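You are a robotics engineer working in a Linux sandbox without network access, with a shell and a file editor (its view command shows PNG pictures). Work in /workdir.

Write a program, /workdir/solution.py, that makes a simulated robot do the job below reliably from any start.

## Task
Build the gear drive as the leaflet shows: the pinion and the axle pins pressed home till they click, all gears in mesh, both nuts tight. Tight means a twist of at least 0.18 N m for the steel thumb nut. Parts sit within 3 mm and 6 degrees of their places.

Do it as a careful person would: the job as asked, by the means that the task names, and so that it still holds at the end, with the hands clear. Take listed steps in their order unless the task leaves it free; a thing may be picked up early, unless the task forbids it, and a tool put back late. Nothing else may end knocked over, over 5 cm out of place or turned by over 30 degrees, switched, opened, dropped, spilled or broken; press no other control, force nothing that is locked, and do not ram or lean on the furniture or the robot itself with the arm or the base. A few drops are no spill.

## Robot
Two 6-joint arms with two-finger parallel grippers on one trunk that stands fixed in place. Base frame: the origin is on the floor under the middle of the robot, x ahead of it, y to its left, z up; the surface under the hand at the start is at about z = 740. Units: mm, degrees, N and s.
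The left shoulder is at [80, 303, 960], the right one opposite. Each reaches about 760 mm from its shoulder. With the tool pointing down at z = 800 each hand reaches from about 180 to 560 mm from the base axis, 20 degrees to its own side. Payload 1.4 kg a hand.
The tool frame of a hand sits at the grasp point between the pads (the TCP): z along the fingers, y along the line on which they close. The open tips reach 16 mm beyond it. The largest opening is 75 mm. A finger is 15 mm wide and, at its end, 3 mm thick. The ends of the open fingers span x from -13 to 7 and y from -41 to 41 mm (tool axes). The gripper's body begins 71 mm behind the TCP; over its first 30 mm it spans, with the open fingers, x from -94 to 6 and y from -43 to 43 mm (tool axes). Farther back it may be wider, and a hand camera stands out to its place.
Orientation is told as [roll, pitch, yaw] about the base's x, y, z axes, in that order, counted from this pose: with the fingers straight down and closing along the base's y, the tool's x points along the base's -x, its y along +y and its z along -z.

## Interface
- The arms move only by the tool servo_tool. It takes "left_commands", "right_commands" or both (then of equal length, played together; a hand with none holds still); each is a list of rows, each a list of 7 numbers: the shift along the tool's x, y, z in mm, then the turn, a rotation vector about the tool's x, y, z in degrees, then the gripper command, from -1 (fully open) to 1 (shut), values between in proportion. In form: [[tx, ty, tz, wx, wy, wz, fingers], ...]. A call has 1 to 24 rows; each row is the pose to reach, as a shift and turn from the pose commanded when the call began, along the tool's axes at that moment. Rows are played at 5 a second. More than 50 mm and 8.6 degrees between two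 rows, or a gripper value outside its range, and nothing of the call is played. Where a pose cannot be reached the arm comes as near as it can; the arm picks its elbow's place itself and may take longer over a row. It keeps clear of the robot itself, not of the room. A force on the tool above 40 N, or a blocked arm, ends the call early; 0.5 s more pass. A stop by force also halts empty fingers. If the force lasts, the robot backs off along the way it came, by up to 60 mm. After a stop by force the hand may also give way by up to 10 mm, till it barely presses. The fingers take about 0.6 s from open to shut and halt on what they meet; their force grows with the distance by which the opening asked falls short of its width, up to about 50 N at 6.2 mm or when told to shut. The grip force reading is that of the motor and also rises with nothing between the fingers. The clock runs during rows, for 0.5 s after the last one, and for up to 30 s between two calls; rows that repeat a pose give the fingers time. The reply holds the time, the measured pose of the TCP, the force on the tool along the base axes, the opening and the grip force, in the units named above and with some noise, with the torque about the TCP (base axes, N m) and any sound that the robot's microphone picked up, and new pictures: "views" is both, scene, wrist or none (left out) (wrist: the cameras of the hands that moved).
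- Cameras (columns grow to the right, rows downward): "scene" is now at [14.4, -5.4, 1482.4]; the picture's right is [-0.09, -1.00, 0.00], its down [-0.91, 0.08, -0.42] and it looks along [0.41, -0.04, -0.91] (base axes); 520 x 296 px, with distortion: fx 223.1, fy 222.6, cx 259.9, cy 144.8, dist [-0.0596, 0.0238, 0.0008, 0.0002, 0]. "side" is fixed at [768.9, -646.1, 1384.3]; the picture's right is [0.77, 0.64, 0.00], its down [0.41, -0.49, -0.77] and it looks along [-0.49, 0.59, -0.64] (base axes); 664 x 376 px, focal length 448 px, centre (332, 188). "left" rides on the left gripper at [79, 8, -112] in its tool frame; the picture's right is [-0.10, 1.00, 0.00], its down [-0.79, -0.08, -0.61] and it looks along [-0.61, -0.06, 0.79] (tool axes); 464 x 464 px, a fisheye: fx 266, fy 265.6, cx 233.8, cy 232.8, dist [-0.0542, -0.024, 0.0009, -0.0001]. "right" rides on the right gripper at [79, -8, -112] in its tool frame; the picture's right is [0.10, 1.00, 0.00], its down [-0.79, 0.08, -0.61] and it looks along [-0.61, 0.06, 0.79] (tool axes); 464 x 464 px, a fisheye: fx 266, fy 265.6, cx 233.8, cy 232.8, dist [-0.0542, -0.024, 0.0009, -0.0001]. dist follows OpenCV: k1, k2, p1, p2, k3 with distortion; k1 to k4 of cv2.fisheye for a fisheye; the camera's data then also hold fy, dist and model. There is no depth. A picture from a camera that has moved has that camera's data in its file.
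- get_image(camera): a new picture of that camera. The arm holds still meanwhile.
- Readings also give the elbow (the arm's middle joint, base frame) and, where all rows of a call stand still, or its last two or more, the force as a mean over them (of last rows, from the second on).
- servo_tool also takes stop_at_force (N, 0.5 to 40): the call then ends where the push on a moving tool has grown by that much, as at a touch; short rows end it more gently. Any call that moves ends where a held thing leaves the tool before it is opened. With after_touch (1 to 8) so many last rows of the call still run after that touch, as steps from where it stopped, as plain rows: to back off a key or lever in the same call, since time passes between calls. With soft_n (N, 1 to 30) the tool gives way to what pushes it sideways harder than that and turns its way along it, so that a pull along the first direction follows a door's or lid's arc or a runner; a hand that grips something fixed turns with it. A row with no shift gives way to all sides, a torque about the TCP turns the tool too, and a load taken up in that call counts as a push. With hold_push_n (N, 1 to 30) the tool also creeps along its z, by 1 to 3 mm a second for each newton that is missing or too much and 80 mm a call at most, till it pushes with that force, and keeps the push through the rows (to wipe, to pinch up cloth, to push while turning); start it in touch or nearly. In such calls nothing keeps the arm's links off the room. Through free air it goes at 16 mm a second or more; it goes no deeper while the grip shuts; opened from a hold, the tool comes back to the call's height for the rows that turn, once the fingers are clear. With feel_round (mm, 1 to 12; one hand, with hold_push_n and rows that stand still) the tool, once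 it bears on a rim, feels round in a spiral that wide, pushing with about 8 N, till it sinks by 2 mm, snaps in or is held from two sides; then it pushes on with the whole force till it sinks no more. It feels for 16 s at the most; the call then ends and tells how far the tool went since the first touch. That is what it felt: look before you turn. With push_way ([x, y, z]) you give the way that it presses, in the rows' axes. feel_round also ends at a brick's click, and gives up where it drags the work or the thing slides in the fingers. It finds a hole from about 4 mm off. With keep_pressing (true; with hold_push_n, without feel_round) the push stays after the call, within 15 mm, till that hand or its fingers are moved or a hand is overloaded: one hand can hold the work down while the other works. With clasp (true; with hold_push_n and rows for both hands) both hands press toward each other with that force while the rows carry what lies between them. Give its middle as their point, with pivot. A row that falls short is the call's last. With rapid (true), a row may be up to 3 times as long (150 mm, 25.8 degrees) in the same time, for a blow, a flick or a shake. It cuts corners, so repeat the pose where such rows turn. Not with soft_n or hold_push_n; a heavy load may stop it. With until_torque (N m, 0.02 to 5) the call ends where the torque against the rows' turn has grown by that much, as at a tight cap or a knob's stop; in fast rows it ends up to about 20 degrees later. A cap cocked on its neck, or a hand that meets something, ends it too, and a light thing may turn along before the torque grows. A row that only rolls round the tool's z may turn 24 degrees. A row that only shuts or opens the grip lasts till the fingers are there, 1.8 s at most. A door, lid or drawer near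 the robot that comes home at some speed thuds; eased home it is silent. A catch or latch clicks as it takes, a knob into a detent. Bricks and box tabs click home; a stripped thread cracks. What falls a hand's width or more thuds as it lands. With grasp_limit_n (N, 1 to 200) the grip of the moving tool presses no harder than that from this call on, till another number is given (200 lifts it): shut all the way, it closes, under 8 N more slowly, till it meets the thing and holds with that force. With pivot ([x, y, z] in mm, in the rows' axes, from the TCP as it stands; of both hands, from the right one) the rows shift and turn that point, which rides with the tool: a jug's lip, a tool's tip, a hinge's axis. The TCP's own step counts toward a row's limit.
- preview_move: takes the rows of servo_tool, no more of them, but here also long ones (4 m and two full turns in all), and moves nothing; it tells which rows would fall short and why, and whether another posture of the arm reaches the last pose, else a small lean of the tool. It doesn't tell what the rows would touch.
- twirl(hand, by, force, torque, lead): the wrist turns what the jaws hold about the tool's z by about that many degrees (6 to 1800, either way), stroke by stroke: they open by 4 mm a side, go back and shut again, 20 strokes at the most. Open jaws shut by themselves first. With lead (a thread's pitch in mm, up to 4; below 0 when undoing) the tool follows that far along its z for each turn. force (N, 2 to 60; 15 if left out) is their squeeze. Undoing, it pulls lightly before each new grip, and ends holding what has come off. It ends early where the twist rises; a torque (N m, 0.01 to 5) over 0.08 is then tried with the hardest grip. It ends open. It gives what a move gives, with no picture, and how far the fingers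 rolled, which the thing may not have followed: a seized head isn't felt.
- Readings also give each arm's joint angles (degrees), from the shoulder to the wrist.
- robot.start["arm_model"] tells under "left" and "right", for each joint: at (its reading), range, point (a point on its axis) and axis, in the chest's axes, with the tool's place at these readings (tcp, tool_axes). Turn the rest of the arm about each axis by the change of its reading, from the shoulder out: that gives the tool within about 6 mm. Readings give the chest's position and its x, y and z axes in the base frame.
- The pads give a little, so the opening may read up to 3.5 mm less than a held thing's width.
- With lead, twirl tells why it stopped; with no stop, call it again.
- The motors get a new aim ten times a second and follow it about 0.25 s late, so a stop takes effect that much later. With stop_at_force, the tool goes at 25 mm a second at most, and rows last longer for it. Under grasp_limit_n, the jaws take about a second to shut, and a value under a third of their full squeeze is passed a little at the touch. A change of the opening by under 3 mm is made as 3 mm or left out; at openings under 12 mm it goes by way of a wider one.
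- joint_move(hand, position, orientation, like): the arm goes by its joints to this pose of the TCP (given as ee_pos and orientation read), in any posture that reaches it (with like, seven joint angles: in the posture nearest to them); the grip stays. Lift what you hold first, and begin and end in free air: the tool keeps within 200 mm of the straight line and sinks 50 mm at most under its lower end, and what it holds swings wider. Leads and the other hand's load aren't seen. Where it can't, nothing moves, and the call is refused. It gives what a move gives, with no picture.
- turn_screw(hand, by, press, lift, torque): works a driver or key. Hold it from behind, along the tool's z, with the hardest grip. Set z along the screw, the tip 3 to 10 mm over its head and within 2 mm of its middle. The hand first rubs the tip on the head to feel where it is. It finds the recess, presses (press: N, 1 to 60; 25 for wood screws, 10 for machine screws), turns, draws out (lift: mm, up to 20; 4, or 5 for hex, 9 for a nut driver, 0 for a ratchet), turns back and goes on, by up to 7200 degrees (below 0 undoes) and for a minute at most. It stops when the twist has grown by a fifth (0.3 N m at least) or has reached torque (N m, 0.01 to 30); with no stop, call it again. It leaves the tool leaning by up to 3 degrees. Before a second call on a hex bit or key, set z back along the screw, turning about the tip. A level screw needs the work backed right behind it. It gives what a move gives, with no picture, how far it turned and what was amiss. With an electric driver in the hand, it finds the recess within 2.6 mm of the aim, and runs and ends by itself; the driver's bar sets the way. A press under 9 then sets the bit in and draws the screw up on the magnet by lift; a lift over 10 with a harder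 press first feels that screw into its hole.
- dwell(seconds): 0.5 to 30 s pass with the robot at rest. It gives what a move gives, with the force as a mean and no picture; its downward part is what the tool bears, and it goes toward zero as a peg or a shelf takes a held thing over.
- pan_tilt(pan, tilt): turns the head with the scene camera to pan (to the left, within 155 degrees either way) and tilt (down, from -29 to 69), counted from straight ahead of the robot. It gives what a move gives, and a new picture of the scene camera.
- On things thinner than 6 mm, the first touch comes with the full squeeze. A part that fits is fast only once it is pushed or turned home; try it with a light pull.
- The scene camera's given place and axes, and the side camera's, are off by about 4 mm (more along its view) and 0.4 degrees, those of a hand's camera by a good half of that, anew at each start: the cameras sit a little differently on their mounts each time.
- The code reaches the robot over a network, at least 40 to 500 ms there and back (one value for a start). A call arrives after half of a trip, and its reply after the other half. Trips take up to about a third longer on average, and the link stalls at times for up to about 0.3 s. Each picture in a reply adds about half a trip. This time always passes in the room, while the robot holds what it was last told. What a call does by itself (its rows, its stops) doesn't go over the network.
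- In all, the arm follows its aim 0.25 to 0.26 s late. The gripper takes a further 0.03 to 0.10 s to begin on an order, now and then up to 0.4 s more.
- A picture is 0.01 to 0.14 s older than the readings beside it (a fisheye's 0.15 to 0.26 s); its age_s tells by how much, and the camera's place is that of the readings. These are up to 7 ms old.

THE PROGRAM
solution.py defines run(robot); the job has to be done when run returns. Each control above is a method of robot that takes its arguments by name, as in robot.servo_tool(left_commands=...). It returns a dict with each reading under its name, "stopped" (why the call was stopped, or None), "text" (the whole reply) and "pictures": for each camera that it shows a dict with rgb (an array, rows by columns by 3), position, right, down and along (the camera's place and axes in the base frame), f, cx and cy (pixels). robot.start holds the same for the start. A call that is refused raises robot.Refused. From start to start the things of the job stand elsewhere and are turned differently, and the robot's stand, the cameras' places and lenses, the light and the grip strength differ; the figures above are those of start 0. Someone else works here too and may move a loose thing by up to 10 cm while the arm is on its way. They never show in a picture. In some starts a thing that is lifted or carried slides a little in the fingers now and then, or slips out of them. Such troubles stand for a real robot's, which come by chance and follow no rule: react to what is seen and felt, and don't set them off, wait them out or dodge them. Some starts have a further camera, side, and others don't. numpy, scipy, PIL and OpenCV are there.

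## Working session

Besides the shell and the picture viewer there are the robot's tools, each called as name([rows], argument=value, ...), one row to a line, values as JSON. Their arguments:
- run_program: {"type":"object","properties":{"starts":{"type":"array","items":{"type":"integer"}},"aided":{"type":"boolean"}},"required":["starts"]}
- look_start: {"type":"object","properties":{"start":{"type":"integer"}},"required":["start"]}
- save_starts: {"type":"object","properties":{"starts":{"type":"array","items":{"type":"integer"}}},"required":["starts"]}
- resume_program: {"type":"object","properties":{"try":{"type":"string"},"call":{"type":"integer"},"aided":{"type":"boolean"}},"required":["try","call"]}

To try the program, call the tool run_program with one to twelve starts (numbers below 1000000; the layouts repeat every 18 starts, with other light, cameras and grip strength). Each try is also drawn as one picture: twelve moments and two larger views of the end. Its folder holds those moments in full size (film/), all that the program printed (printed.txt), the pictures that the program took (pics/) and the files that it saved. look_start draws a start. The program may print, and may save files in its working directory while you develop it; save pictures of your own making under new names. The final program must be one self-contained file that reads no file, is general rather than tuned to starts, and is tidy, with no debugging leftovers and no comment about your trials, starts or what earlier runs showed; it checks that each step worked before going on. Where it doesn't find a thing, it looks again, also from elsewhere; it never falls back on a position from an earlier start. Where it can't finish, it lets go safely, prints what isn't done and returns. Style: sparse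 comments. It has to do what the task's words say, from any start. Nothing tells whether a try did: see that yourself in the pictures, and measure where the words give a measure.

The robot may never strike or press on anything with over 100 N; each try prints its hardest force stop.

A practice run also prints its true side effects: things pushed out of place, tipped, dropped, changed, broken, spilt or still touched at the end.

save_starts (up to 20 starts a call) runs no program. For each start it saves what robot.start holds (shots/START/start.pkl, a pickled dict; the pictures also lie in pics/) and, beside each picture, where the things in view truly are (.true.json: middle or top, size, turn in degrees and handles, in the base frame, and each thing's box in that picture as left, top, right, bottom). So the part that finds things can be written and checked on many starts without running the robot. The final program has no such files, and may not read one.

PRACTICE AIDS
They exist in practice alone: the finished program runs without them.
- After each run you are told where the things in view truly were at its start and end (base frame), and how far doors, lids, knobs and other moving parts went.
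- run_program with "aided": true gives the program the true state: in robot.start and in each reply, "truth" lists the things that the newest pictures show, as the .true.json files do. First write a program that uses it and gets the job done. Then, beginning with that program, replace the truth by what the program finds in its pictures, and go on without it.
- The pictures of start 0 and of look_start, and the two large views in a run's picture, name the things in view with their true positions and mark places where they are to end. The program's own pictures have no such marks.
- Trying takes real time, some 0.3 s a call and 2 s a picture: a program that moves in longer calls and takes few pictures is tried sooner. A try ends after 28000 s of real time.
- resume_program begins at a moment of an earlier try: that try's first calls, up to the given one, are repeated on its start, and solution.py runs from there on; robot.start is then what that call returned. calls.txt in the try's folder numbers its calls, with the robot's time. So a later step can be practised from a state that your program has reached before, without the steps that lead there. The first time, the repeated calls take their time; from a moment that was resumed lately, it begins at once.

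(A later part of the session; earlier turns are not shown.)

run_program(starts=[156,157,158,160,161,162,163,164])

```text
start 156: the program ran to its end; ended at 2497 s after 981 calls; force stops 0; side effects: none; picture: runs/049_start156/film.png
truly, at the start (base frame, mm): red gear motor middle [620.0, -145.0, 767.0], turned 28.0 degrees; yellow spacer middle [645.0, 54.0, 755.0], turned -93.0 degrees; yellow gear middle [606.0, 143.0, 765.0], turned 23.0 degrees; orange spacer middle [404.0, -8.0, 759.0], turned 129.0 degrees; orange gear middle [441.0, 326.0, 761.0], turned 35.0 degrees; blue spacer middle [693.0, -21.0, 763.0], turned -37.0 degrees; blue gear middle [572.0, 308.0, 757.0], turned -21.0 degrees; black sleeve middle [517.0, 101.0, 779.0], turned -75.0 degrees; black sleeve middle [412.0, 40.0, 779.0], turned -109.0 degrees; bridge bar middle [370.0, -60.0, 764.0], turned -90.0 degrees; white pinion middle [337.0, -377.0, 758.0], turned -131.0 degrees; axle pin middle [490.0, -260.0, 783.0], turned -90.0 degrees; axle pin middle [490.0, -310.0, 783.0], turned -90.0 degrees; axle pin middle [490.0, -360.0, 783.0], turned -90.0 degrees; steel thumb nut middle [340.0, -254.0, 755.0], turned -122.0 degrees; steel thumb nut middle [459.0, -264.0, 755.0], turned -96.0 degrees
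truly, at the end (base frame, mm): red gear motor middle [489.0, -122.0, 779.0], turned -91.0 degrees; yellow spacer middle [490.0, -60.0, 781.0], turned -109.0 degrees; yellow gear middle [490.0, -60.0, 803.0], turned -1.0 degrees; orange spacer middle [490.0, -24.0, 785.0], turned 148.0 degrees; orange gear middle [490.0, -23.0, 807.0], turned -44.0 degrees; blue spacer middle [490.0, 13.0, 789.0], turned 7.0 degrees; blue gear middle [490.0, 13.0, 811.0], turned -106.0 degrees; black sleeve middle [490.0, -174.0, 790.0], turned -136.0 degrees; black sleeve middle [491.0, 54.0, 790.0], turned 99.0 degrees; bridge bar middle [490.0, -60.0, 823.0], turned -90.0 degrees; white pinion middle [490.0, -97.0, 796.0], turned 38.0 degrees; axle pin middle [490.0, 13.0, 795.0], turned -30.0 degrees; axle pin middle [490.0, -23.0, 795.0], turned 120.0 degrees; axle pin middle [490.0, -60.0, 795.0], turned 89.0 degrees; steel thumb nut middle [491.0, 54.0, 832.0], turned 88.0 degrees; steel thumb nut middle [489.0, -174.0, 832.0], turned -38.0 degrees

start 157: the program ran to its end; ended at 1740 s after 756 calls; force stops 0; side effects: none; picture: runs/049_start157/film.png
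truly, at the start (base frame, mm): red gear motor middle [331.0, -219.0, 767.0], turned 92.0 degrees; yellow spacer middle [359.0, 243.0, 755.0], turned -51.0 degrees; yellow gear middle [556.0, 115.0, 765.0], turned 10.0 degrees; orange spacer middle [330.0, 212.0, 759.0], turned 103.0 degrees; orange gear middle [567.0, 320.0, 761.0], turned 156.0 degrees; blue spacer middle [369.0, 9.0, 763.0], turned 72.0 degrees; blue gear middle [542.0, -28.0, 757.0], turned 28.0 degrees; black sleeve middle [622.0, 221.0, 779.0], turned -14.0 degrees; black sleeve middle [514.0, 210.0, 779.0], turned -15.0 degrees; bridge bar middle [320.0, -10.0, 764.0], turned -90.0 degrees; white pinion middle [359.0, -302.0, 758.0], turned -31.0 degrees; axle pin middle [440.0, -210.0, 783.0], turned -90.0 degrees; axle pin middle [440.0, -260.0, 783.0], turned -90.0 degrees; axle pin middle [440.0, -310.0, 783.0], turned -90.0 degrees; steel thumb nut middle [635.0, -253.0, 755.0], turned -92.0 degrees; steel thumb nut middle [569.0, -100.0, 755.0], turned 20.0 degrees
truly, at the end (base frame, mm): red gear motor middle [440.0, -72.0, 779.0], turned -90.0 degrees; yellow spacer middle [441.0, -10.0, 781.0], turned -101.0 degrees; yellow gear middle [440.0, -10.0, 803.0], turned 55.0 degrees; orange spacer middle [440.0, 27.0, 785.0], turned -63.0 degrees; orange gear middle [441.0, 27.0, 807.0], turned 160.0 degrees; blue spacer middle [440.0, 63.0, 789.0], turned 76.0 degrees; blue gear middle [441.0, 63.0, 811.0], turned 63.0 degrees; black sleeve middle [441.0, -124.0, 790.0], turned -44.0 degrees; black sleeve middle [441.0, 103.0, 790.0], turned 12.0 degrees; bridge bar middle [440.0, -10.0, 823.0], turned -90.0 degrees; white pinion middle [440.0, -47.0, 796.0], turned 1.0 degrees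; axle pin middle [440.0, -10.0, 795.0], turned -165.0 degrees; axle pin middle [440.0, 27.0, 795.0], turned 10.0 degrees; axle pin middle [440.0, 63.0, 795.0], turned 30.0 degrees; steel thumb nut middle [440.0, -124.0, 832.0], turned -102.0 degrees; steel thumb nut middle [441.0, 104.0, 832.0], turned 7.0 degrees

start 158: the program ran to its end; ended at 2362 s after 998 calls; force stops 0; side effects: none; picture: runs/049_start158/film.png
truly, at the start (base frame, mm): red gear motor middle [578.0, -220.0, 767.0], turned 51.0 degrees; yellow spacer middle [495.0, 141.0, 755.0], turned -159.0 degrees; yellow gear middle [391.0, 294.0, 765.0], turned -53.0 degrees; orange spacer middle [529.0, 223.0, 759.0], turned -73.0 degrees; orange gear middle [576.0, -50.0, 761.0], turned 41.0 degrees; blue spacer middle [365.0, -3.0, 763.0], turned -111.0 degrees; blue gear middle [389.0, 186.0, 757.0], turned -6.0 degrees; black sleeve middle [551.0, 132.0, 779.0], turned -99.0 degrees; black sleeve middle [397.0, 101.0, 779.0], turned 9.0 degrees; bridge bar middle [320.0, -60.0, 764.0], turned -90.0 degrees; white pinion middle [398.0, -262.0, 758.0], turned 144.0 degrees; axle pin middle [440.0, -260.0, 783.0], turned -90.0 degrees; axle pin middle [440.0, -310.0, 783.0], turned -90.0 degrees; axle pin middle [440.0, -360.0, 783.0], turned -90.0 degrees; steel thumb nut middle [627.0, -341.0, 755.0], turned -93.0 degrees; steel thumb nut middle [327.0, -380.0, 755.0], turned 19.0 degrees
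truly, at the end (base frame, mm): red gear motor middle [440.0, -122.0, 779.0], turned -90.0 degrees; yellow spacer middle [440.0, -60.0, 781.0], turned -44.0 degrees; yellow gear middle [440.0, -60.0, 803.0], turned -141.0 degrees; orange spacer middle [440.0, -23.0, 785.0], turned -99.0 degrees; orange gear middle [440.0, -24.0, 807.0], turned 14.0 degrees; blue spacer middle [440.0, 13.0, 789.0], turned -107.0 degrees; blue gear middle [440.0, 13.0, 811.0], turned -91.0 degrees; black sleeve middle [439.0, -175.0, 790.0], turned -77.0 degrees; black sleeve middle [440.0, 53.0, 790.0], turned 58.0 degrees; bridge bar middle [439.0, -60.0, 823.0], turned -90.0 degrees; white pinion middle [440.0, -96.0, 796.0], turned 4.0 degrees; axle pin middle [440.0, -60.0, 795.0], turned -110.0 degrees; axle pin middle [440.0, -23.0, 795.0], turned -106.0 degrees; axle pin middle [440.0, 13.0, 795.0], turned -143.0 degrees; steel thumb nut middle [439.0, -174.0, 833.0], turned -105.0 degrees; steel thumb nut middle [440.0, 54.0, 833.0], turned -67.0 degrees

start 160: the program ran to its end; ended at 2026 s after 811 calls; force stops 0; side effects: none; picture: runs/049_start160/film.png
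truly, at the start (base frame, mm): red gear motor middle [461.0, -461.0, 767.0], turned -90.0 degrees; yellow spacer middle [594.0, 53.0, 755.0], turned -7.0 degrees; yellow gear middle [546.0, 306.0, 765.0], turned 60.0 degrees; orange spacer middle [393.0, 273.0, 759.0], turned 55.0 degrees; orange gear middle [694.0, 219.0, 761.0], turned 104.0 degrees; blue spacer middle [451.0, 239.0, 763.0], turned 113.0 degrees; blue gear middle [647.0, 135.0, 757.0], turned 159.0 degrees; black sleeve middle [326.0, 22.0, 779.0], turned 94.0 degrees; black sleeve middle [418.0, -139.0, 779.0], turned -12.0 degrees; bridge bar middle [370.0, -60.0, 764.0], turned -90.0 degrees; white pinion middle [516.0, -225.0, 758.0], turned 172.0 degrees; axle pin middle [490.0, -260.0, 783.0], turned -90.0 degrees; axle pin middle [490.0, -310.0, 783.0], turned -90.0 degrees; axle pin middle [490.0, -360.0, 783.0], turned -90.0 degrees; steel thumb nut middle [362.0, -427.0, 755.0], turned 31.0 degrees; steel thumb nut middle [582.0, -475.0, 755.0], turned 113.0 degrees
truly, at the end (base frame, mm): red gear motor middle [489.0, -121.0, 779.0], turned -90.0 degrees; yellow gear middle [490.0, -60.0, 803.0], turned 71.0 degrees; orange gear middle [490.0, -23.0, 807.0], turned 122.0 degrees; blue spacer middle [491.0, 13.0, 789.0], turned 169.0 degrees; blue gear middle [491.0, 13.0, 811.0], turned 132.0 degrees; black sleeve middle [490.0, 54.0, 790.0], turned -147.0 degrees; black sleeve middle [489.0, -175.0, 790.0], turned -108.0 degrees; bridge bar middle [490.0, -60.0, 823.0], turned -90.0 degrees; white pinion middle [489.0, -96.0, 796.0], turned 176.0 degrees; axle pin middle [490.0, -60.0, 795.0], turned 169.0 degrees; axle pin middle [490.0, -23.0, 795.0], turned 2.0 degrees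; axle pin middle [490.0, 13.0, 795.0], turned -110.0 degrees; steel thumb nut middle [491.0, 54.0, 833.0], turned -91.0 degrees; steel thumb nut middle [489.0, -174.0, 832.0], turned 93.0 degrees

start 161: the program ran to its end; ended at 1975 s after 798 calls; force stops 0; side effects: none; picture: runs/049_start161/film.png
truly, at the start (base frame, mm): red gear motor middle [461.0, -461.0, 767.0], turned -66.0 degrees; yellow spacer middle [234.0, 211.0, 755.0], turned -7.0 degrees; yellow gear middle [312.0, 321.0, 765.0], turned -78.0 degrees; orange spacer middle [550.0, 142.0, 759.0], turned -159.0 degrees; orange gear middle [397.0, 164.0, 761.0], turned 89.0 degrees; blue spacer middle [397.0, 272.0, 763.0], turned 62.0 degrees; blue gear middle [550.0, 264.0, 757.0], turned -154.0 degrees; black sleeve middle [502.0, 106.0, 779.0], turned -123.0 degrees; black sleeve middle [505.0, 159.0, 779.0], turned 34.0 degrees; bridge bar middle [270.0, -60.0, 764.0], turned -90.0 degrees; white pinion middle [581.0, -352.0, 758.0], turned 118.0 degrees; axle pin middle [390.0, -260.0, 783.0], turned -90.0 degrees; axle pin middle [390.0, -310.0, 783.0], turned -90.0 degrees; axle pin middle [390.0, -360.0, 783.0], turned -90.0 degrees; steel thumb nut middle [462.0, -224.0, 755.0], turned 12.0 degrees; steel thumb nut middle [564.0, -278.0, 755.0], turned -73.0 degrees
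truly, at the end (base frame, mm): red gear motor middle [390.0, -122.0, 779.0], turned -90.0 degrees; yellow spacer middle [390.0, -60.0, 781.0], turned 127.0 degrees; yellow gear middle [390.0, -60.0, 803.0], turned -161.0 degrees; orange spacer middle [390.0, -23.0, 785.0], turned 117.0 degrees; orange gear middle [390.0, -24.0, 807.0], turned 76.0 degrees; blue spacer middle [390.0, 13.0, 789.0], turned 32.0 degrees; blue gear middle [390.0, 13.0, 811.0], turned -3.0 degrees; black sleeve middle [389.0, -175.0, 790.0], turned 178.0 degrees; black sleeve middle [391.0, 53.0, 790.0], turned 42.0 degrees; bridge bar middle [390.0, -60.0, 823.0], turned -90.0 degrees; white pinion middle [390.0, -97.0, 796.0], turned -123.0 degrees; axle pin middle [390.0, -60.0, 795.0], turned -75.0 degrees; axle pin middle [390.0, -23.0, 795.0], turned -75.0 degrees; axle pin middle [390.0, 13.0, 795.0], turned -35.0 degrees; steel thumb nut middle [391.0, 54.0, 832.0], turned -30.0 degrees; steel thumb nut middle [389.0, -174.0, 832.0], turned 18.0 degrees

start 162: the program ran to its end; ended at 1822 s after 743 calls; force stops 0; side effects: none; picture: runs/049_start162/film.png
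truly, at the start (base frame, mm): red gear motor middle [278.0, -335.0, 767.0], turned -74.0 degrees; yellow spacer middle [171.0, 101.0, 755.0], turned -54.0 degrees; yellow gear middle [451.0, 53.0, 765.0], turned -70.0 degrees; orange spacer middle [543.0, -79.0, 759.0], turned -168.0 degrees; orange gear middle [292.0, 261.0, 761.0], turned -123.0 degrees; blue spacer middle [252.0, 40.0, 763.0], turned 8.0 degrees; blue gear middle [444.0, -84.0, 757.0], turned 132.0 degrees; black sleeve middle [480.0, 185.0, 779.0], turned 30.0 degrees; black sleeve middle [258.0, 123.0, 779.0], turned 178.0 degrees; bridge bar middle [220.0, -110.0, 764.0], turned -90.0 degrees; white pinion middle [494.0, -274.0, 758.0], turned -71.0 degrees; axle pin middle [340.0, -310.0, 783.0], turned -90.0 degrees; axle pin middle [340.0, -360.0, 783.0], turned -90.0 degrees; axle pin middle [340.0, -410.0, 783.0], turned -90.0 degrees; steel thumb nut middle [406.0, -423.0, 755.0], turned 0.0 degrees; steel thumb nut middle [240.0, -448.0, 755.0], turned 70.0 degrees
truly, at the end (base frame, mm): red gear motor middle [340.0, -171.0, 779.0], turned -90.0 degrees; yellow spacer middle [340.0, -110.0, 781.0], turned 33.0 degrees; yellow gear middle [340.0, -110.0, 803.0], turned 73.0 degrees; orange spacer middle [340.0, -73.0, 785.0], turned 177.0 degrees; orange gear middle [340.0, -73.0, 807.0], turned -28.0 degrees; blue spacer middle [341.0, -37.0, 789.0], turned 67.0 degrees; blue gear middle [341.0, -36.0, 811.0], turned -115.0 degrees; black sleeve middle [341.0, 4.0, 790.0], turned 16.0 degrees; black sleeve middle [339.0, -224.0, 790.0], turned 70.0 degrees; bridge bar middle [340.0, -110.0, 823.0], turned -90.0 degrees; white pinion middle [340.0, -146.0, 796.0], turned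 -11.0 degrees; axle pin middle [340.0, -110.0, 795.0], turned -77.0 degrees; axle pin middle [340.0, -37.0, 795.0], turned -15.0 degrees; axle pin middle [340.0, -73.0, 795.0], turned -13.0 degrees; steel thumb nut middle [339.0, -224.0, 832.0], turned 60.0 degrees; steel thumb nut middle [341.0, 4.0, 832.0], turned 147.0 degrees

start 163: the program ran to its end; ended at 2306 s after 933 calls; force stops 0; side effects: none; picture: runs/049_start163/film.png
truly, at the start (base frame, mm): red gear motor middle [647.0, -79.0, 767.0], turned -163.0 degrees; yellow spacer middle [566.0, 335.0, 755.0], turned 145.0 degrees; yellow gear middle [525.0, 278.0, 765.0], turned -90.0 degrees; orange spacer middle [328.0, 133.0, 759.0], turned 78.0 degrees; orange gear middle [374.0, 362.0, 761.0], turned 59.0 degrees; blue spacer middle [399.0, 263.0, 763.0], turned 95.0 degrees; blue gear middle [618.0, 284.0, 757.0], turned -5.0 degrees; black sleeve middle [598.0, 73.0, 779.0], turned 131.0 degrees; black sleeve middle [467.0, 276.0, 779.0], turned -106.0 degrees; bridge bar middle [370.0, -10.0, 764.0], turned -90.0 degrees; white pinion middle [489.0, -354.0, 758.0], turned -33.0 degrees; axle pin middle [490.0, -210.0, 783.0], turned -90.0 degrees; axle pin middle [490.0, -260.0, 783.0], turned -90.0 degrees; axle pin middle [490.0, -310.0, 783.0], turned -90.0 degrees; steel thumb nut middle [645.0, -226.0, 755.0], turned 63.0 degrees; steel thumb nut middle [420.0, -339.0, 755.0], turned -21.0 degrees
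truly, at the end (base frame, mm): red gear motor middle [490.0, -71.0, 779.0], turned -89.0 degrees; yellow spacer middle [490.0, -10.0, 781.0], turned -168.0 degrees; yellow gear middle [490.0, -10.0, 803.0], turned -79.0 degrees; orange spacer middle [490.0, 27.0, 785.0], turned 41.0 degrees; orange gear middle [490.0, 27.0, 807.0], turned 141.0 degrees; blue spacer middle [490.0, 64.0, 789.0], turned -24.0 degrees; blue gear middle [491.0, 64.0, 811.0], turned -68.0 degrees; black sleeve middle [489.0, -124.0, 790.0], turned 149.0 degrees; black sleeve middle [490.0, 104.0, 790.0], turned 45.0 degrees; bridge bar middle [490.0, -10.0, 823.0], turned -91.0 degrees; white pinion middle [489.0, -46.0, 796.0], turned -49.0 degrees; axle pin middle [490.0, 63.0, 795.0], turned -15.0 degrees; axle pin middle [490.0, 27.0, 795.0], turned -56.0 degrees; axle pin middle [490.0, -10.0, 795.0], turned -102.0 degrees; steel thumb nut middle [489.0, -124.0, 832.0], turned 37.0 degrees; steel thumb nut middle [491.0, 104.0, 833.0], turned -12.0 degrees

start 164: the program ran to its end; ended at 1929 s after 836 calls; force stops 0; side effects: none; picture: runs/049_start164/film.png
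truly, at the start (base frame, mm): red gear motor middle [340.0, -252.0, 767.0], turned -57.0 degrees; yellow spacer middle [379.0, 417.0, 755.0], turned 107.0 degrees; yellow gear middle [529.0, 362.0, 765.0], turned 76.0 degrees; orange spacer middle [476.0, 273.0, 759.0], turned 70.0 degrees; orange gear middle [586.0, 133.0, 761.0], turned 142.0 degrees; blue spacer middle [353.0, 19.0, 763.0], turned -65.0 degrees; blue gear middle [562.0, -37.0, 757.0], turned -48.0 degrees; black sleeve middle [357.0, 190.0, 779.0], turned -127.0 degrees; black sleeve middle [414.0, 405.0, 779.0], turned -92.0 degrees; bridge bar middle [320.0, 40.0, 764.0], turned -90.0 degrees; white pinion middle [437.0, -342.0, 758.0], turned -105.0 degrees; axle pin middle [440.0, -160.0, 783.0], turned -90.0 degrees; axle pin middle [440.0, -210.0, 783.0], turned -90.0 degrees; axle pin middle [440.0, -260.0, 783.0], turned -90.0 degrees; steel thumb nut middle [499.0, -374.0, 755.0], turned -29.0 degrees; steel thumb nut middle [339.0, -121.0, 755.0], turned -62.0 degrees
truly, at the end (base frame, mm): red gear motor middle [439.0, -21.0, 779.0], turned -90.0 degrees; yellow spacer middle [440.0, 41.0, 781.0], turned -106.0 degrees; yellow gear middle [440.0, 41.0, 803.0], turned 26.0 degrees; orange spacer middle [440.0, 77.0, 785.0], turned 39.0 degrees; orange gear middle [440.0, 77.0, 807.0], turned 156.0 degrees; blue spacer middle [440.0, 114.0, 789.0], turned -124.0 degrees; blue gear middle [440.0, 114.0, 811.0], turned -33.0 degrees; black sleeve middle [440.0, 154.0, 790.0], turned 38.0 degrees; black sleeve middle [439.0, -74.0, 790.0], turned 163.0 degrees; bridge bar middle [439.0, 40.0, 823.0], turned -90.0 degrees; white pinion middle [439.0, 4.0, 796.0], turned -72.0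 degrees; axle pin middle [440.0, 41.0, 795.0], turned -151.0 degrees; axle pin middle [440.0, 77.0, 795.0], turned -34.0 degrees; axle pin middle [440.0, 114.0, 795.0], turned 9.0 degrees; steel thumb nut middle [439.0, -74.0, 832.0], turned 1.0 degrees; steel thumb nut middle [440.0, 154.0, 832.0], turned 90.0 degrees
```

```bash
cd /workdir && md5sum solution.py dev/solution_049.py && for d in runs/049_start*; do echo "$d: printed [$(cat $d/printed.txt 2>/dev/null | head -5)] $(ls $d | tr '\n' ' ')"; done; head -5 runs/049_start156/calls.txt | cut -c1-250; tail -3 runs/049_start156/calls.txt | cut -c1-250; cat dev/y2.py dev/y3.py
```

```text
0cc1b5caf495c911de3bf30807837d89  solution.py
0cc1b5caf495c911de3bf30807837d89  dev/solution_049.py
runs/049_start156: printed [] calls.txt film film.png pics printed.txt solution.py 
runs/049_start157: printed [] calls.txt film film.png pics printed.txt solution.py 
runs/049_start158: printed [] calls.txt film film.png pics printed.txt solution.py 
runs/049_start160: printed [] calls.txt film film.png pics printed.txt solution.py 
runs/049_start161: printed [] calls.txt film film.png pics printed.txt solution.py 
runs/049_start162: printed [] calls.txt film film.png pics printed.txt solution.py 
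runs/049_start163: printed [] calls.txt film film.png pics printed.txt solution.py 
runs/049_start164: printed [] calls.txt film film.png pics printed.txt solution.py 
1 1.0 s joint_move
2 2.5 s joint_move
3 3.8 s pan_tilt
4 7.9 s servo_tool
5 11.0 s servo_tool
979 2491.0 s servo_tool
980 2495.7 s servo_tool
981 2496.6 s joint_move
exec(open('/workdir/dev/lib.py').read())
d=sys.argv[1]; t0,t1=map(float,sys.argv[2:4]); h=float(sys.argv[4]); cols=int(sys.argv[5]) if len(sys.argv)>5 else 5
T={int(l.split()[0]):float(l.split()[1]) for l in open(f'/workdir/runs/{d}/calls.txt')}
ims=[]
for f in sorted(glob.glob(f'/workdir/runs/{d}/pics/*.png'),key=lambda f:int(f.split('/')[-1].split('_')[0])):
    n=int(f.split('/')[-1].split('_')[0])
    if t0<=T.get(n,0)<=t1: ims.append(overlay(cv2.imread(f)[...,::-1],[],size=1280//cols,box=(232,232,h),flip=False,text=f"{f.split('/')[-1][:-4]} {T[n]:.0f}"))
print(len(ims)); tile(ims[:cols*(cols-1)],cols)
exec(open('/workdir/dev/lib.py').read())
d=sys.argv[1]; cx,cy,h=map(float,sys.argv[2:5]); ims=[]
for n in sys.argv[5:]:
    f=glob.glob(f'/workdir/runs/{d}/pics/{int(n):03d}_*.png')[0]; j=json.load(open(f[:-3]+'json'))
    ims.append(overlay(cv2.imread(f)[...,::-1],[],size=420,box=(cx,cy,h),flip=False,text=f.split('/')[-1][:-4])); print(n,j['position'],j['along'],j['right'])
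tile(ims,3)
```

View /workdir/runs/049_start160/film.png

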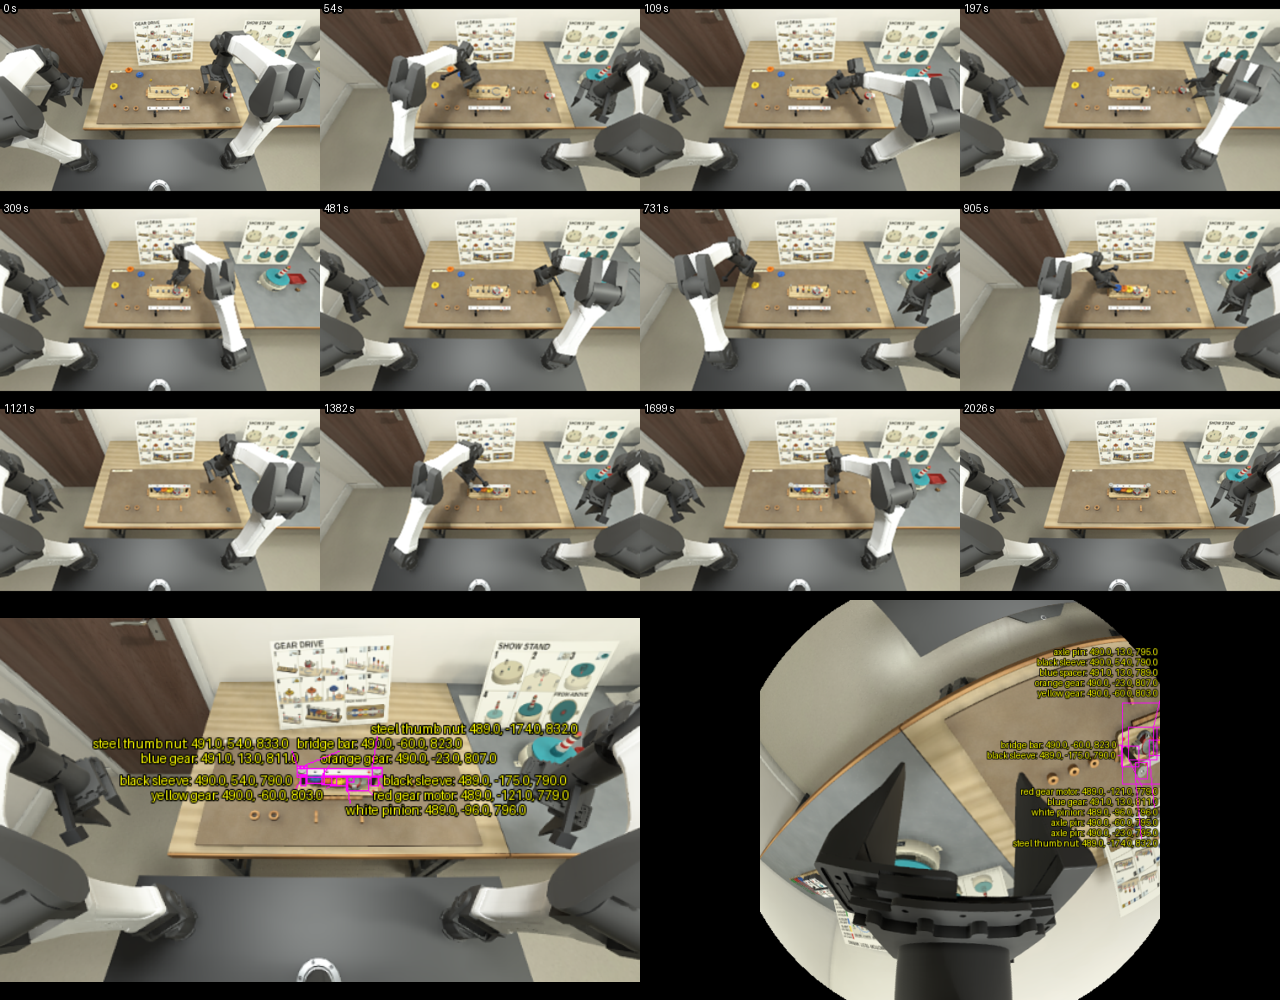

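run_program(starts=[166,167,168,169,170,171,172,173])

```text
start 166: the program ran to its end; ended at 1854 s after 771 calls; force stops 0; side effects: none; picture: runs/050_start166/film.png
truly, at the start (base frame, mm): red gear motor middle [386.0, -363.0, 767.0], turned 148.0 degrees; yellow spacer middle [241.0, 368.0, 755.0], turned 148.0 degrees; yellow gear middle [404.0, 396.0, 765.0], turned -153.0 degrees; orange spacer middle [271.0, -3.0, 759.0], turned 116.0 degrees; orange gear middle [425.0, 224.0, 761.0], turned 141.0 degrees; blue spacer middle [470.0, 314.0, 763.0], turned -160.0 degrees; blue gear middle [514.0, 109.0, 757.0], turned -142.0 degrees; black sleeve middle [301.0, 437.0, 779.0], turned -46.0 degrees; black sleeve middle [412.0, 139.0, 779.0], turned -140.0 degrees; bridge bar middle [220.0, 40.0, 764.0], turned -90.0 degrees; white pinion middle [418.0, 34.0, 758.0], turned -58.0 degrees; axle pin middle [340.0, -160.0, 783.0], turned -90.0 degrees; axle pin middle [340.0, -210.0, 783.0], turned -90.0 degrees; axle pin middle [340.0, -260.0, 783.0], turned -90.0 degrees; steel thumb nut middle [185.0, -144.0, 755.0], turned -29.0 degrees; steel thumb nut middle [539.0, -192.0, 755.0], turned -100.0 degrees
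truly, at the end (base frame, mm): red gear motor middle [340.0, -22.0, 779.0], turned -90.0 degrees; yellow spacer middle [340.0, 40.0, 781.0], turned -32.0 degrees; yellow gear middle [340.0, 40.0, 803.0], turned -105.0 degrees; orange spacer middle [340.0, 77.0, 785.0], turned 115.0 degrees; orange gear middle [340.0, 76.0, 807.0], turned 82.0 degrees; blue spacer middle [340.0, 113.0, 789.0], turned 170.0 degrees; blue gear middle [340.0, 113.0, 811.0], turned 36.0 degrees; black sleeve middle [340.0, 153.0, 790.0], turned -17.0 degrees; black sleeve middle [340.0, -75.0, 790.0], turned -120.0 degrees; bridge bar middle [340.0, 40.0, 823.0], turned -90.0 degrees; white pinion middle [340.0, 3.0, 796.0], turned -88.0 degrees; axle pin middle [340.0, 77.0, 795.0], turned -70.0 degrees; axle pin middle [340.0, 40.0, 795.0], turned -75.0 degrees; axle pin middle [340.0, 113.0, 795.0], turned -65.0 degrees; steel thumb nut middle [340.0, 154.0, 832.0], turned -32.0 degrees; steel thumb nut middle [340.0, -74.0, 832.0], turned 158.0 degrees

start 167: the program ran to its end; ended at 1852 s after 781 calls; force stops 0; side effects: none; picture: runs/050_start167/film.png
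truly, at the start (base frame, mm): red gear motor middle [254.0, -323.0, 767.0], turned -155.0 degrees; yellow spacer middle [437.0, 71.0, 755.0], turned -130.0 degrees; yellow gear middle [354.0, 349.0, 765.0], turned 142.0 degrees; orange spacer middle [533.0, 213.0, 759.0], turned -53.0 degrees; orange gear middle [282.0, 225.0, 761.0], turned -115.0 degrees; blue spacer middle [280.0, 315.0, 763.0], turned 47.0 degrees; blue gear middle [459.0, 330.0, 757.0], turned 66.0 degrees; black sleeve middle [500.0, 138.0, 779.0], turned -165.0 degrees; black sleeve middle [172.0, 137.0, 779.0], turned 39.0 degrees; bridge bar middle [220.0, 40.0, 764.0], turned -90.0 degrees; white pinion middle [537.0, -99.0, 758.0], turned 134.0 degrees; axle pin middle [340.0, -160.0, 783.0], turned -90.0 degrees; axle pin middle [340.0, -210.0, 783.0], turned -90.0 degrees; axle pin middle [340.0, -260.0, 783.0], turned -90.0 degrees; steel thumb nut middle [383.0, -355.0, 755.0], turned -51.0 degrees; steel thumb nut middle [203.0, -227.0, 755.0], turned 12.0 degrees
truly, at the end (base frame, mm): red gear motor middle [340.0, -22.0, 779.0], turned -91.0 degrees; yellow spacer middle [340.0, 41.0, 781.0], turned 140.0 degrees; yellow gear middle [340.0, 40.0, 803.0], turned -155.0 degrees; orange spacer middle [340.0, 77.0, 785.0], turned 144.0 degrees; orange gear middle [340.0, 77.0, 807.0], turned -134.0 degrees; blue spacer middle [341.0, 113.0, 789.0], turned 18.0 degrees; blue gear middle [341.0, 114.0, 811.0], turned 38.0 degrees; black sleeve middle [340.0, 153.0, 790.0], turned 12.0 degrees; black sleeve middle [339.0, -74.0, 790.0], turned 98.0 degrees; bridge bar middle [340.0, 39.0, 823.0], turned -90.0 degrees; white pinion middle [340.0, 3.0, 796.0], turned -136.0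 degrees; axle pin middle [340.0, 77.0, 795.0], turned -75.0 degrees; axle pin middle [340.0, 40.0, 795.0], turned -80.0 degrees; axle pin middle [340.0, 113.0, 795.0], turned -56.0 degrees; steel thumb nut middle [341.0, 154.0, 832.0], turned -177.0 degrees; steel thumb nut middle [339.0, -74.0, 833.0], turned -29.0 degrees

start 168: the program ran to its end; ended at 1881 s after 773 calls; force stops 0; side effects: none; picture: runs/050_start168/film.png
truly, at the start (base frame, mm): red gear motor middle [504.0, -21.0, 767.0], turned 110.0 degrees; yellow spacer middle [505.0, 340.0, 755.0], turned -31.0 degrees; yellow gear middle [409.0, 347.0, 765.0], turned -84.0 degrees; orange spacer middle [324.0, 35.0, 759.0], turned -71.0 degrees; orange gear middle [304.0, 355.0, 761.0], turned -118.0 degrees; blue spacer middle [521.0, 111.0, 763.0], turned -137.0 degrees; blue gear middle [542.0, 248.0, 757.0], turned -77.0 degrees; black sleeve middle [224.0, 178.0, 779.0], turned -17.0 degrees; black sleeve middle [303.0, 198.0, 779.0], turned 95.0 degrees; bridge bar middle [270.0, -10.0, 764.0], turned -90.0 degrees; white pinion middle [465.0, -119.0, 758.0], turned -32.0 degrees; axle pin middle [390.0, -210.0, 783.0], turned -90.0 degrees; axle pin middle [390.0, -260.0, 783.0], turned -90.0 degrees; axle pin middle [390.0, -310.0, 783.0], turned -90.0 degrees; steel thumb nut middle [326.0, -188.0, 755.0], turned 78.0 degrees; steel thumb nut middle [266.0, -376.0, 755.0], turned 106.0 degrees
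truly, at the end (base frame, mm): red gear motor middle [389.0, -71.0, 779.0], turned -90.0 degrees; yellow gear middle [390.0, -10.0, 803.0], turned -123.0 degrees; orange spacer middle [390.0, 26.0, 785.0], turned -69.0 degrees; orange gear middle [390.0, 27.0, 807.0], turned 172.0 degrees; blue spacer middle [390.0, 63.0, 789.0], turned 64.0 degrees; blue gear middle [390.0, 63.0, 811.0], turned 128.0 degrees; black sleeve middle [390.0, 103.0, 790.0], turned 39.0 degrees; black sleeve middle [390.0, -124.0, 790.0], turned 118.0 degrees; bridge bar middle [389.0, -10.0, 823.0], turned -90.0 degrees; white pinion middle [389.0, -46.0, 796.0], turned -4.0 degrees; axle pin middle [390.0, 27.0, 795.0], turned -65.0 degrees; axle pin middle [390.0, -10.0, 795.0], turned -103.0 degrees; axle pin middle [390.0, 63.0, 795.0], turned 135.0 degrees; steel thumb nut middle [390.0, 104.0, 833.0], turned -106.0 degrees; steel thumb nut middle [390.0, -124.0, 832.0], turned 50.0 degrees; model lighthouse middle [490.0, -760.0, 866.0], turned -90.0 degrees

start 169: the program ran to its end; ended at 1976 s after 850 calls; force stops 0; side effects: none; picture: runs/050_start169/film.png
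truly, at the start (base frame, mm): red gear motor middle [549.0, -70.0, 767.0], turned -139.0 degrees; yellow spacer middle [601.0, 275.0, 755.0], turned -121.0 degrees; yellow gear middle [550.0, 354.0, 765.0], turned 133.0 degrees; orange spacer middle [554.0, 82.0, 759.0], turned 122.0 degrees; orange gear middle [613.0, 151.0, 761.0], turned -164.0 degrees; blue spacer middle [519.0, 109.0, 763.0], turned -66.0 degrees; blue gear middle [517.0, 187.0, 757.0], turned -57.0 degrees; black sleeve middle [550.0, 1.0, 779.0], turned 72.0 degrees; black sleeve middle [328.0, 333.0, 779.0], turned -148.0 degrees; bridge bar middle [320.0, -10.0, 764.0], turned -90.0 degrees; white pinion middle [387.0, -383.0, 758.0], turned 172.0 degrees; axle pin middle [440.0, -210.0, 783.0], turned -90.0 degrees; axle pin middle [440.0, -260.0, 783.0], turned -90.0 degrees; axle pin middle [440.0, -310.0, 783.0], turned -90.0 degrees; steel thumb nut middle [575.0, -309.0, 755.0], turned -173.0 degrees; steel thumb nut middle [504.0, -217.0, 755.0], turned -127.0 degrees
truly, at the end (base frame, mm): red gear motor middle [440.0, -71.0, 779.0], turned -91.0 degrees; yellow spacer middle [440.0, -10.0, 781.0], turned -99.0 degrees; yellow gear middle [440.0, -10.0, 803.0], turned 136.0 degrees; orange spacer middle [440.0, 27.0, 785.0], turned 162.0 degrees; orange gear middle [440.0, 27.0, 807.0], turned -147.0 degrees; blue spacer middle [440.0, 63.0, 789.0], turned 113.0 degrees; blue gear middle [440.0, 63.0, 811.0], turned -69.0 degrees; black sleeve middle [440.0, -125.0, 790.0], turned 40.0 degrees; black sleeve middle [441.0, 104.0, 790.0], turned -8.0 degrees; bridge bar middle [440.0, -11.0, 823.0], turned -90.0 degrees; white pinion middle [440.0, -46.0, 796.0], turned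 -144.0 degrees; axle pin middle [440.0, 27.0, 795.0], turned 95.0 degrees; axle pin middle [440.0, -10.0, 795.0], turned -103.0 degrees; axle pin middle [440.0, 63.0, 795.0], turned 135.0 degrees; steel thumb nut middle [441.0, 104.0, 833.0], turned 144.0 degrees; steel thumb nut middle [440.0, -124.0, 832.0], turned -125.0 degrees

start 170: the program ran to its end; ended at 2013 s after 896 calls; force stops 0; side effects: none; picture: runs/050_start170/film.png
truly, at the start (base frame, mm): red gear motor middle [606.0, -114.0, 767.0], turned -56.0 degrees; yellow spacer middle [585.0, 249.0, 755.0], turned -116.0 degrees; yellow gear middle [658.0, 170.0, 765.0], turned -100.0 degrees; orange spacer middle [327.0, 319.0, 759.0], turned 62.0 degrees; orange gear middle [418.0, 366.0, 761.0], turned 48.0 degrees; blue spacer middle [674.0, 293.0, 763.0], turned 167.0 degrees; blue gear middle [617.0, 434.0, 757.0], turned -86.0 degrees; black sleeve middle [338.0, 198.0, 779.0], turned 0.0 degrees; black sleeve middle [414.0, 211.0, 779.0], turned 23.0 degrees; bridge bar middle [370.0, 90.0, 764.0], turned -90.0 degrees; white pinion middle [597.0, -192.0, 758.0], turned 152.0 degrees; axle pin middle [490.0, -110.0, 783.0], turned -90.0 degrees; axle pin middle [490.0, -160.0, 783.0], turned -90.0 degrees; axle pin middle [490.0, -210.0, 783.0], turned -90.0 degrees; steel thumb nut middle [469.0, -286.0, 755.0], turned 84.0 degrees; steel thumb nut middle [396.0, -242.0, 755.0], turned 97.0 degrees
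truly, at the end (base frame, mm): red gear motor middle [490.0, 28.0, 779.0], turned -91.0 degrees; yellow spacer middle [490.0, 90.0, 781.0], turned -76.0 degrees; yellow gear middle [490.0, 90.0, 803.0], turned -76.0 degrees; orange spacer middle [490.0, 127.0, 785.0], turned 108.0 degrees; orange gear middle [490.0, 127.0, 807.0], turned 98.0 degrees; blue spacer middle [491.0, 163.0, 789.0], turned 165.0 degrees; blue gear middle [491.0, 163.0, 811.0], turned 155.0 degrees; black sleeve middle [489.0, -24.0, 790.0], turned -56.0 degrees; black sleeve middle [491.0, 204.0, 790.0], turned -167.0 degrees; bridge bar middle [490.0, 90.0, 823.0], turned -91.0 degrees; white pinion middle [491.0, 53.0, 796.0], turned 51.0 degrees; axle pin middle [490.0, 90.0, 795.0], turned -20.0 degrees; axle pin middle [490.0, 127.0, 795.0], turned -30.0 degrees; axle pin middle [491.0, 163.0, 795.0], turned -25.0 degrees; steel thumb nut middle [490.0, -24.0, 832.0], turned -72.0 degrees; steel thumb nut middle [491.0, 204.0, 832.0], turned 143.0 degrees

start 171: the program ran to its end; ended at 2209 s after 894 calls; force stops 0; side effects: none; picture: runs/050_start171/film.png
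truly, at the start (base frame, mm): red gear motor middle [271.0, -174.0, 767.0], turned -21.0 degrees; yellow spacer middle [523.0, 192.0, 755.0], turned 40.0 degrees; yellow gear middle [522.0, 107.0, 765.0], turned 69.0 degrees; orange spacer middle [312.0, 51.0, 759.0], turned -32.0 degrees; orange gear middle [361.0, 253.0, 761.0], turned -101.0 degrees; blue spacer middle [352.0, 391.0, 763.0], turned -141.0 degrees; blue gear middle [420.0, 392.0, 757.0], turned -125.0 degrees; black sleeve middle [506.0, 302.0, 779.0], turned 95.0 degrees; black sleeve middle [418.0, 291.0, 779.0], turned -66.0 degrees; bridge bar middle [270.0, 40.0, 764.0], turned -90.0 degrees; white pinion middle [528.0, -284.0, 758.0], turned -111.0 degrees; axle pin middle [390.0, -160.0, 783.0], turned -90.0 degrees; axle pin middle [390.0, -210.0, 783.0], turned -90.0 degrees; axle pin middle [390.0, -260.0, 783.0], turned -90.0 degrees; steel thumb nut middle [334.0, -258.0, 755.0], turned -60.0 degrees; steel thumb nut middle [475.0, -13.0, 755.0], turned -151.0 degrees
truly, at the end (base frame, mm): red gear motor middle [389.0, -22.0, 779.0], turned -91.0 degrees; yellow spacer middle [390.0, 40.0, 781.0], turned -112.0 degrees; yellow gear middle [390.0, 40.0, 803.0], turned -160.0 degrees; orange spacer middle [390.0, 77.0, 785.0], turned -29.0 degrees; orange gear middle [390.0, 76.0, 807.0], turned -78.0 degrees; blue spacer middle [390.0, 113.0, 789.0], turned 144.0 degrees; blue gear middle [390.0, 113.0, 811.0], turned -111.0 degrees; black sleeve middle [390.0, 153.0, 790.0], turned 121.0 degrees; black sleeve middle [389.0, -74.0, 790.0], turned -52.0 degrees; bridge bar middle [389.0, 39.0, 823.0], turned -90.0 degrees; white pinion middle [389.0, 3.0, 796.0], turned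 -52.0 degrees; axle pin middle [390.0, 40.0, 795.0], turned -155.0 degrees; axle pin middle [390.0, 77.0, 795.0], turned 169.0 degrees; axle pin middle [390.0, 113.0, 795.0], turned 15.0 degrees; steel thumb nut middle [389.0, -74.0, 832.0], turned -71.0 degrees; steel thumb nut middle [391.0, 154.0, 832.0], turned -166.0 degrees

start 172: the program ran to its end; ended at 2416 s after 969 calls; force stops 0; side effects: none; picture: runs/050_start172/film.png
truly, at the start (base frame, mm): red gear motor middle [552.0, -468.0, 767.0], turned -97.0 degrees; yellow spacer middle [409.0, 90.0, 755.0], turned -33.0 degrees; yellow gear middle [490.0, 222.0, 765.0], turned -175.0 degrees; orange spacer middle [407.0, 313.0, 759.0], turned -105.0 degrees; orange gear middle [685.0, 201.0, 761.0], turned -73.0 degrees; blue spacer middle [324.0, 8.0, 763.0], turned -4.0 degrees; blue gear middle [665.0, -89.0, 757.0], turned -142.0 degrees; black sleeve middle [639.0, 35.0, 779.0], turned -166.0 degrees; black sleeve middle [443.0, 313.0, 779.0], turned 12.0 degrees; bridge bar middle [370.0, -60.0, 764.0], turned -90.0 degrees; white pinion middle [604.0, -194.0, 758.0], turned 118.0 degrees; axle pin middle [490.0, -260.0, 783.0], turned -90.0 degrees; axle pin middle [490.0, -310.0, 783.0], turned -90.0 degrees; axle pin middle [490.0, -360.0, 783.0], turned -90.0 degrees; steel thumb nut middle [368.0, -284.0, 755.0], turned -112.0 degrees; steel thumb nut middle [592.0, -392.0, 755.0], turned 157.0 degrees
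truly, at the end (base frame, mm): red gear motor middle [490.0, -122.0, 779.0], turned -90.0 degrees; yellow spacer middle [490.0, -60.0, 781.0], turned 36.0 degrees; yellow gear middle [490.0, -60.0, 803.0], turned -159.0 degrees; orange spacer middle [490.0, -23.0, 785.0], turned -111.0 degrees; orange gear middle [490.0, -23.0, 807.0], turned -63.0 degrees; blue spacer middle [490.0, 13.0, 789.0], turned 0.0 degrees; blue gear middle [490.0, 13.0, 811.0], turned -100.0 degrees; black sleeve middle [490.0, -174.0, 790.0], turned 179.0 degrees; black sleeve middle [491.0, 54.0, 790.0], turned 162.0 degrees; bridge bar middle [490.0, -60.0, 823.0], turned -90.0 degrees; white pinion middle [490.0, -97.0, 796.0], turned -18.0 degrees; axle pin middle [490.0, 13.0, 795.0], turned -35.0 degrees; axle pin middle [490.0, -23.0, 795.0], turned 119.0 degrees; axle pin middle [490.0, -60.0, 795.0], turned -102.0 degrees; steel thumb nut middle [490.0, 54.0, 833.0], turned -32.0 degrees; steel thumb nut middle [490.0, -174.0, 833.0], turned -12.0 degrees

start 173: the program ran to its end; ended at 2468 s after 989 calls; force stops 0; side effects: none; picture: runs/050_start173/film.png
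truly, at the start (base frame, mm): red gear motor middle [466.0, -348.0, 767.0], turned 2.0 degrees; yellow spacer middle [405.0, 176.0, 755.0], turned -24.0 degrees; yellow gear middle [389.0, 340.0, 765.0], turned 9.0 degrees; orange spacer middle [655.0, 334.0, 759.0], turned -30.0 degrees; orange gear middle [638.0, 171.0, 761.0], turned 112.0 degrees; blue spacer middle [510.0, 412.0, 763.0], turned -116.0 degrees; blue gear middle [532.0, 290.0, 757.0], turned -110.0 degrees; black sleeve middle [613.0, 381.0, 779.0], turned -93.0 degrees; black sleeve middle [468.0, 385.0, 779.0], turned 38.0 degrees; bridge bar middle [370.0, 40.0, 764.0], turned -90.0 degrees; white pinion middle [364.0, -131.0, 758.0], turned 3.0 degrees; axle pin middle [490.0, -160.0, 783.0], turned -90.0 degrees; axle pin middle [490.0, -210.0, 783.0], turned -90.0 degrees; axle pin middle [490.0, -260.0, 783.0], turned -90.0 degrees; steel thumb nut middle [393.0, -330.0, 755.0], turned -114.0 degrees; steel thumb nut middle [628.0, 4.0, 755.0], turned 41.0 degrees
truly, at the end (base frame, mm): red gear motor middle [489.0, -21.0, 779.0], turned -90.0 degrees; yellow spacer middle [490.0, 40.0, 781.0], turned -120.0 degrees; yellow gear middle [490.0, 40.0, 803.0], turned 24.0 degrees; orange spacer middle [490.0, 77.0, 785.0], turned -40.0 degrees; orange gear middle [490.0, 77.0, 807.0], turned 128.0 degrees; blue spacer middle [490.0, 113.0, 789.0], turned -105.0 degrees; blue gear middle [490.0, 114.0, 811.0], turned -119.0 degrees; black sleeve middle [489.0, -74.0, 790.0], turned -143.0 degrees; black sleeve middle [491.0, 154.0, 790.0], turned 173.0 degrees; bridge bar middle [489.0, 40.0, 823.0], turned -90.0 degrees; white pinion middle [489.0, 4.0, 796.0], turned -65.0 degrees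; axle pin middle [490.0, 40.0, 795.0], turned -26.0 degrees; axle pin middle [490.0, 77.0, 795.0], turned -12.0 degrees; axle pin middle [491.0, 113.0, 795.0], turned -14.0 degrees; steel thumb nut middle [491.0, 154.0, 832.0], turned -38.0 degrees; steel thumb nut middle [489.0, -74.0, 832.0], turned -15.0 degrees
```

```bash
cd /workdir && md5sum solution.py && for d in runs/049_start* runs/050_start*; do echo "$d: printed [$(cat $d/printed.txt)] same file: $(cmp -s $d/solution.py solution.py && echo yes || echo NO) pics $(ls $d/pics/*.png | wc -l)"; done; ls runs/050_start173/film; ls runs/050_start173/pics | head -6; cat $(ls runs/050_start173/pics/*.json | sed -n 20p)
python3 - <<'E'
import cv2,glob,numpy as np
ims=[]
for d in sorted(glob.glob('/workdir/runs/049_start*')+glob.glob('/workdir/runs/050_start*')):
    f=cv2.imread(d+'/film.png')[400:600,960:1280].copy()
    cv2.putText(f,d[-3:],(270,22),0,0.6,(0,255,255),2); ims.append(f)
cv2.imwrite('/workdir/v/ends.png',np.vstack([np.hstack(ims[i:i+4]) for i in range(0,16,4)]))
E
```

```text
0cc1b5caf495c911de3bf30807837d89  solution.py
runs/049_start156: printed [] same file: yes pics 206
runs/049_start157: printed [] same file: yes pics 185
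runs/049_start158: printed [] same file: yes pics 237
runs/049_start160: printed [] same file: yes pics 188
runs/049_start161: printed [] same file: yes pics 201
runs/049_start162: printed [] same file: yes pics 185
runs/049_start163: printed [] same file: yes pics 226
runs/049_start164: printed [] same file: yes pics 196
runs/050_start166: printed [] same file: yes pics 190
runs/050_start167: printed [] same file: yes pics 205
runs/050_start168: printed [] same file: yes pics 185
runs/050_start169: printed [] same file: yes pics 200
runs/050_start170: printed [] same file: yes pics 208
runs/050_start171: printed [] same file: yes pics 232
runs/050_start172: printed [] same file: yes pics 240
runs/050_start173: printed [] same file: yes pics 223
00_0s.png
01_50s.png
02_106s.png
03_233s.png
04_369s.png
05_573s.png
06_799s.png
07_985s.png
08_1218s.png
09_1664s.png
10_2047s.png
11_2468s.png
000_left.json
000_left.png
000_right.json
000_right.png
000_scene.json
000_scene.png
{"position": [485.9, -2.8, 1010.1], "right": [0.9936, 0.0991, 0.0544], "down": [0.0688, -0.9114, 0.4057], "along": [0.0898, -0.3994, -0.9123], "f": 266.0, "cx": 233.8, "cy": 232.8, "fy": 265.6, "dist": [-0.0542, -0.024, 0.0009, -0.0001], "model": "fisheye", "age_s": 0.244}
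```

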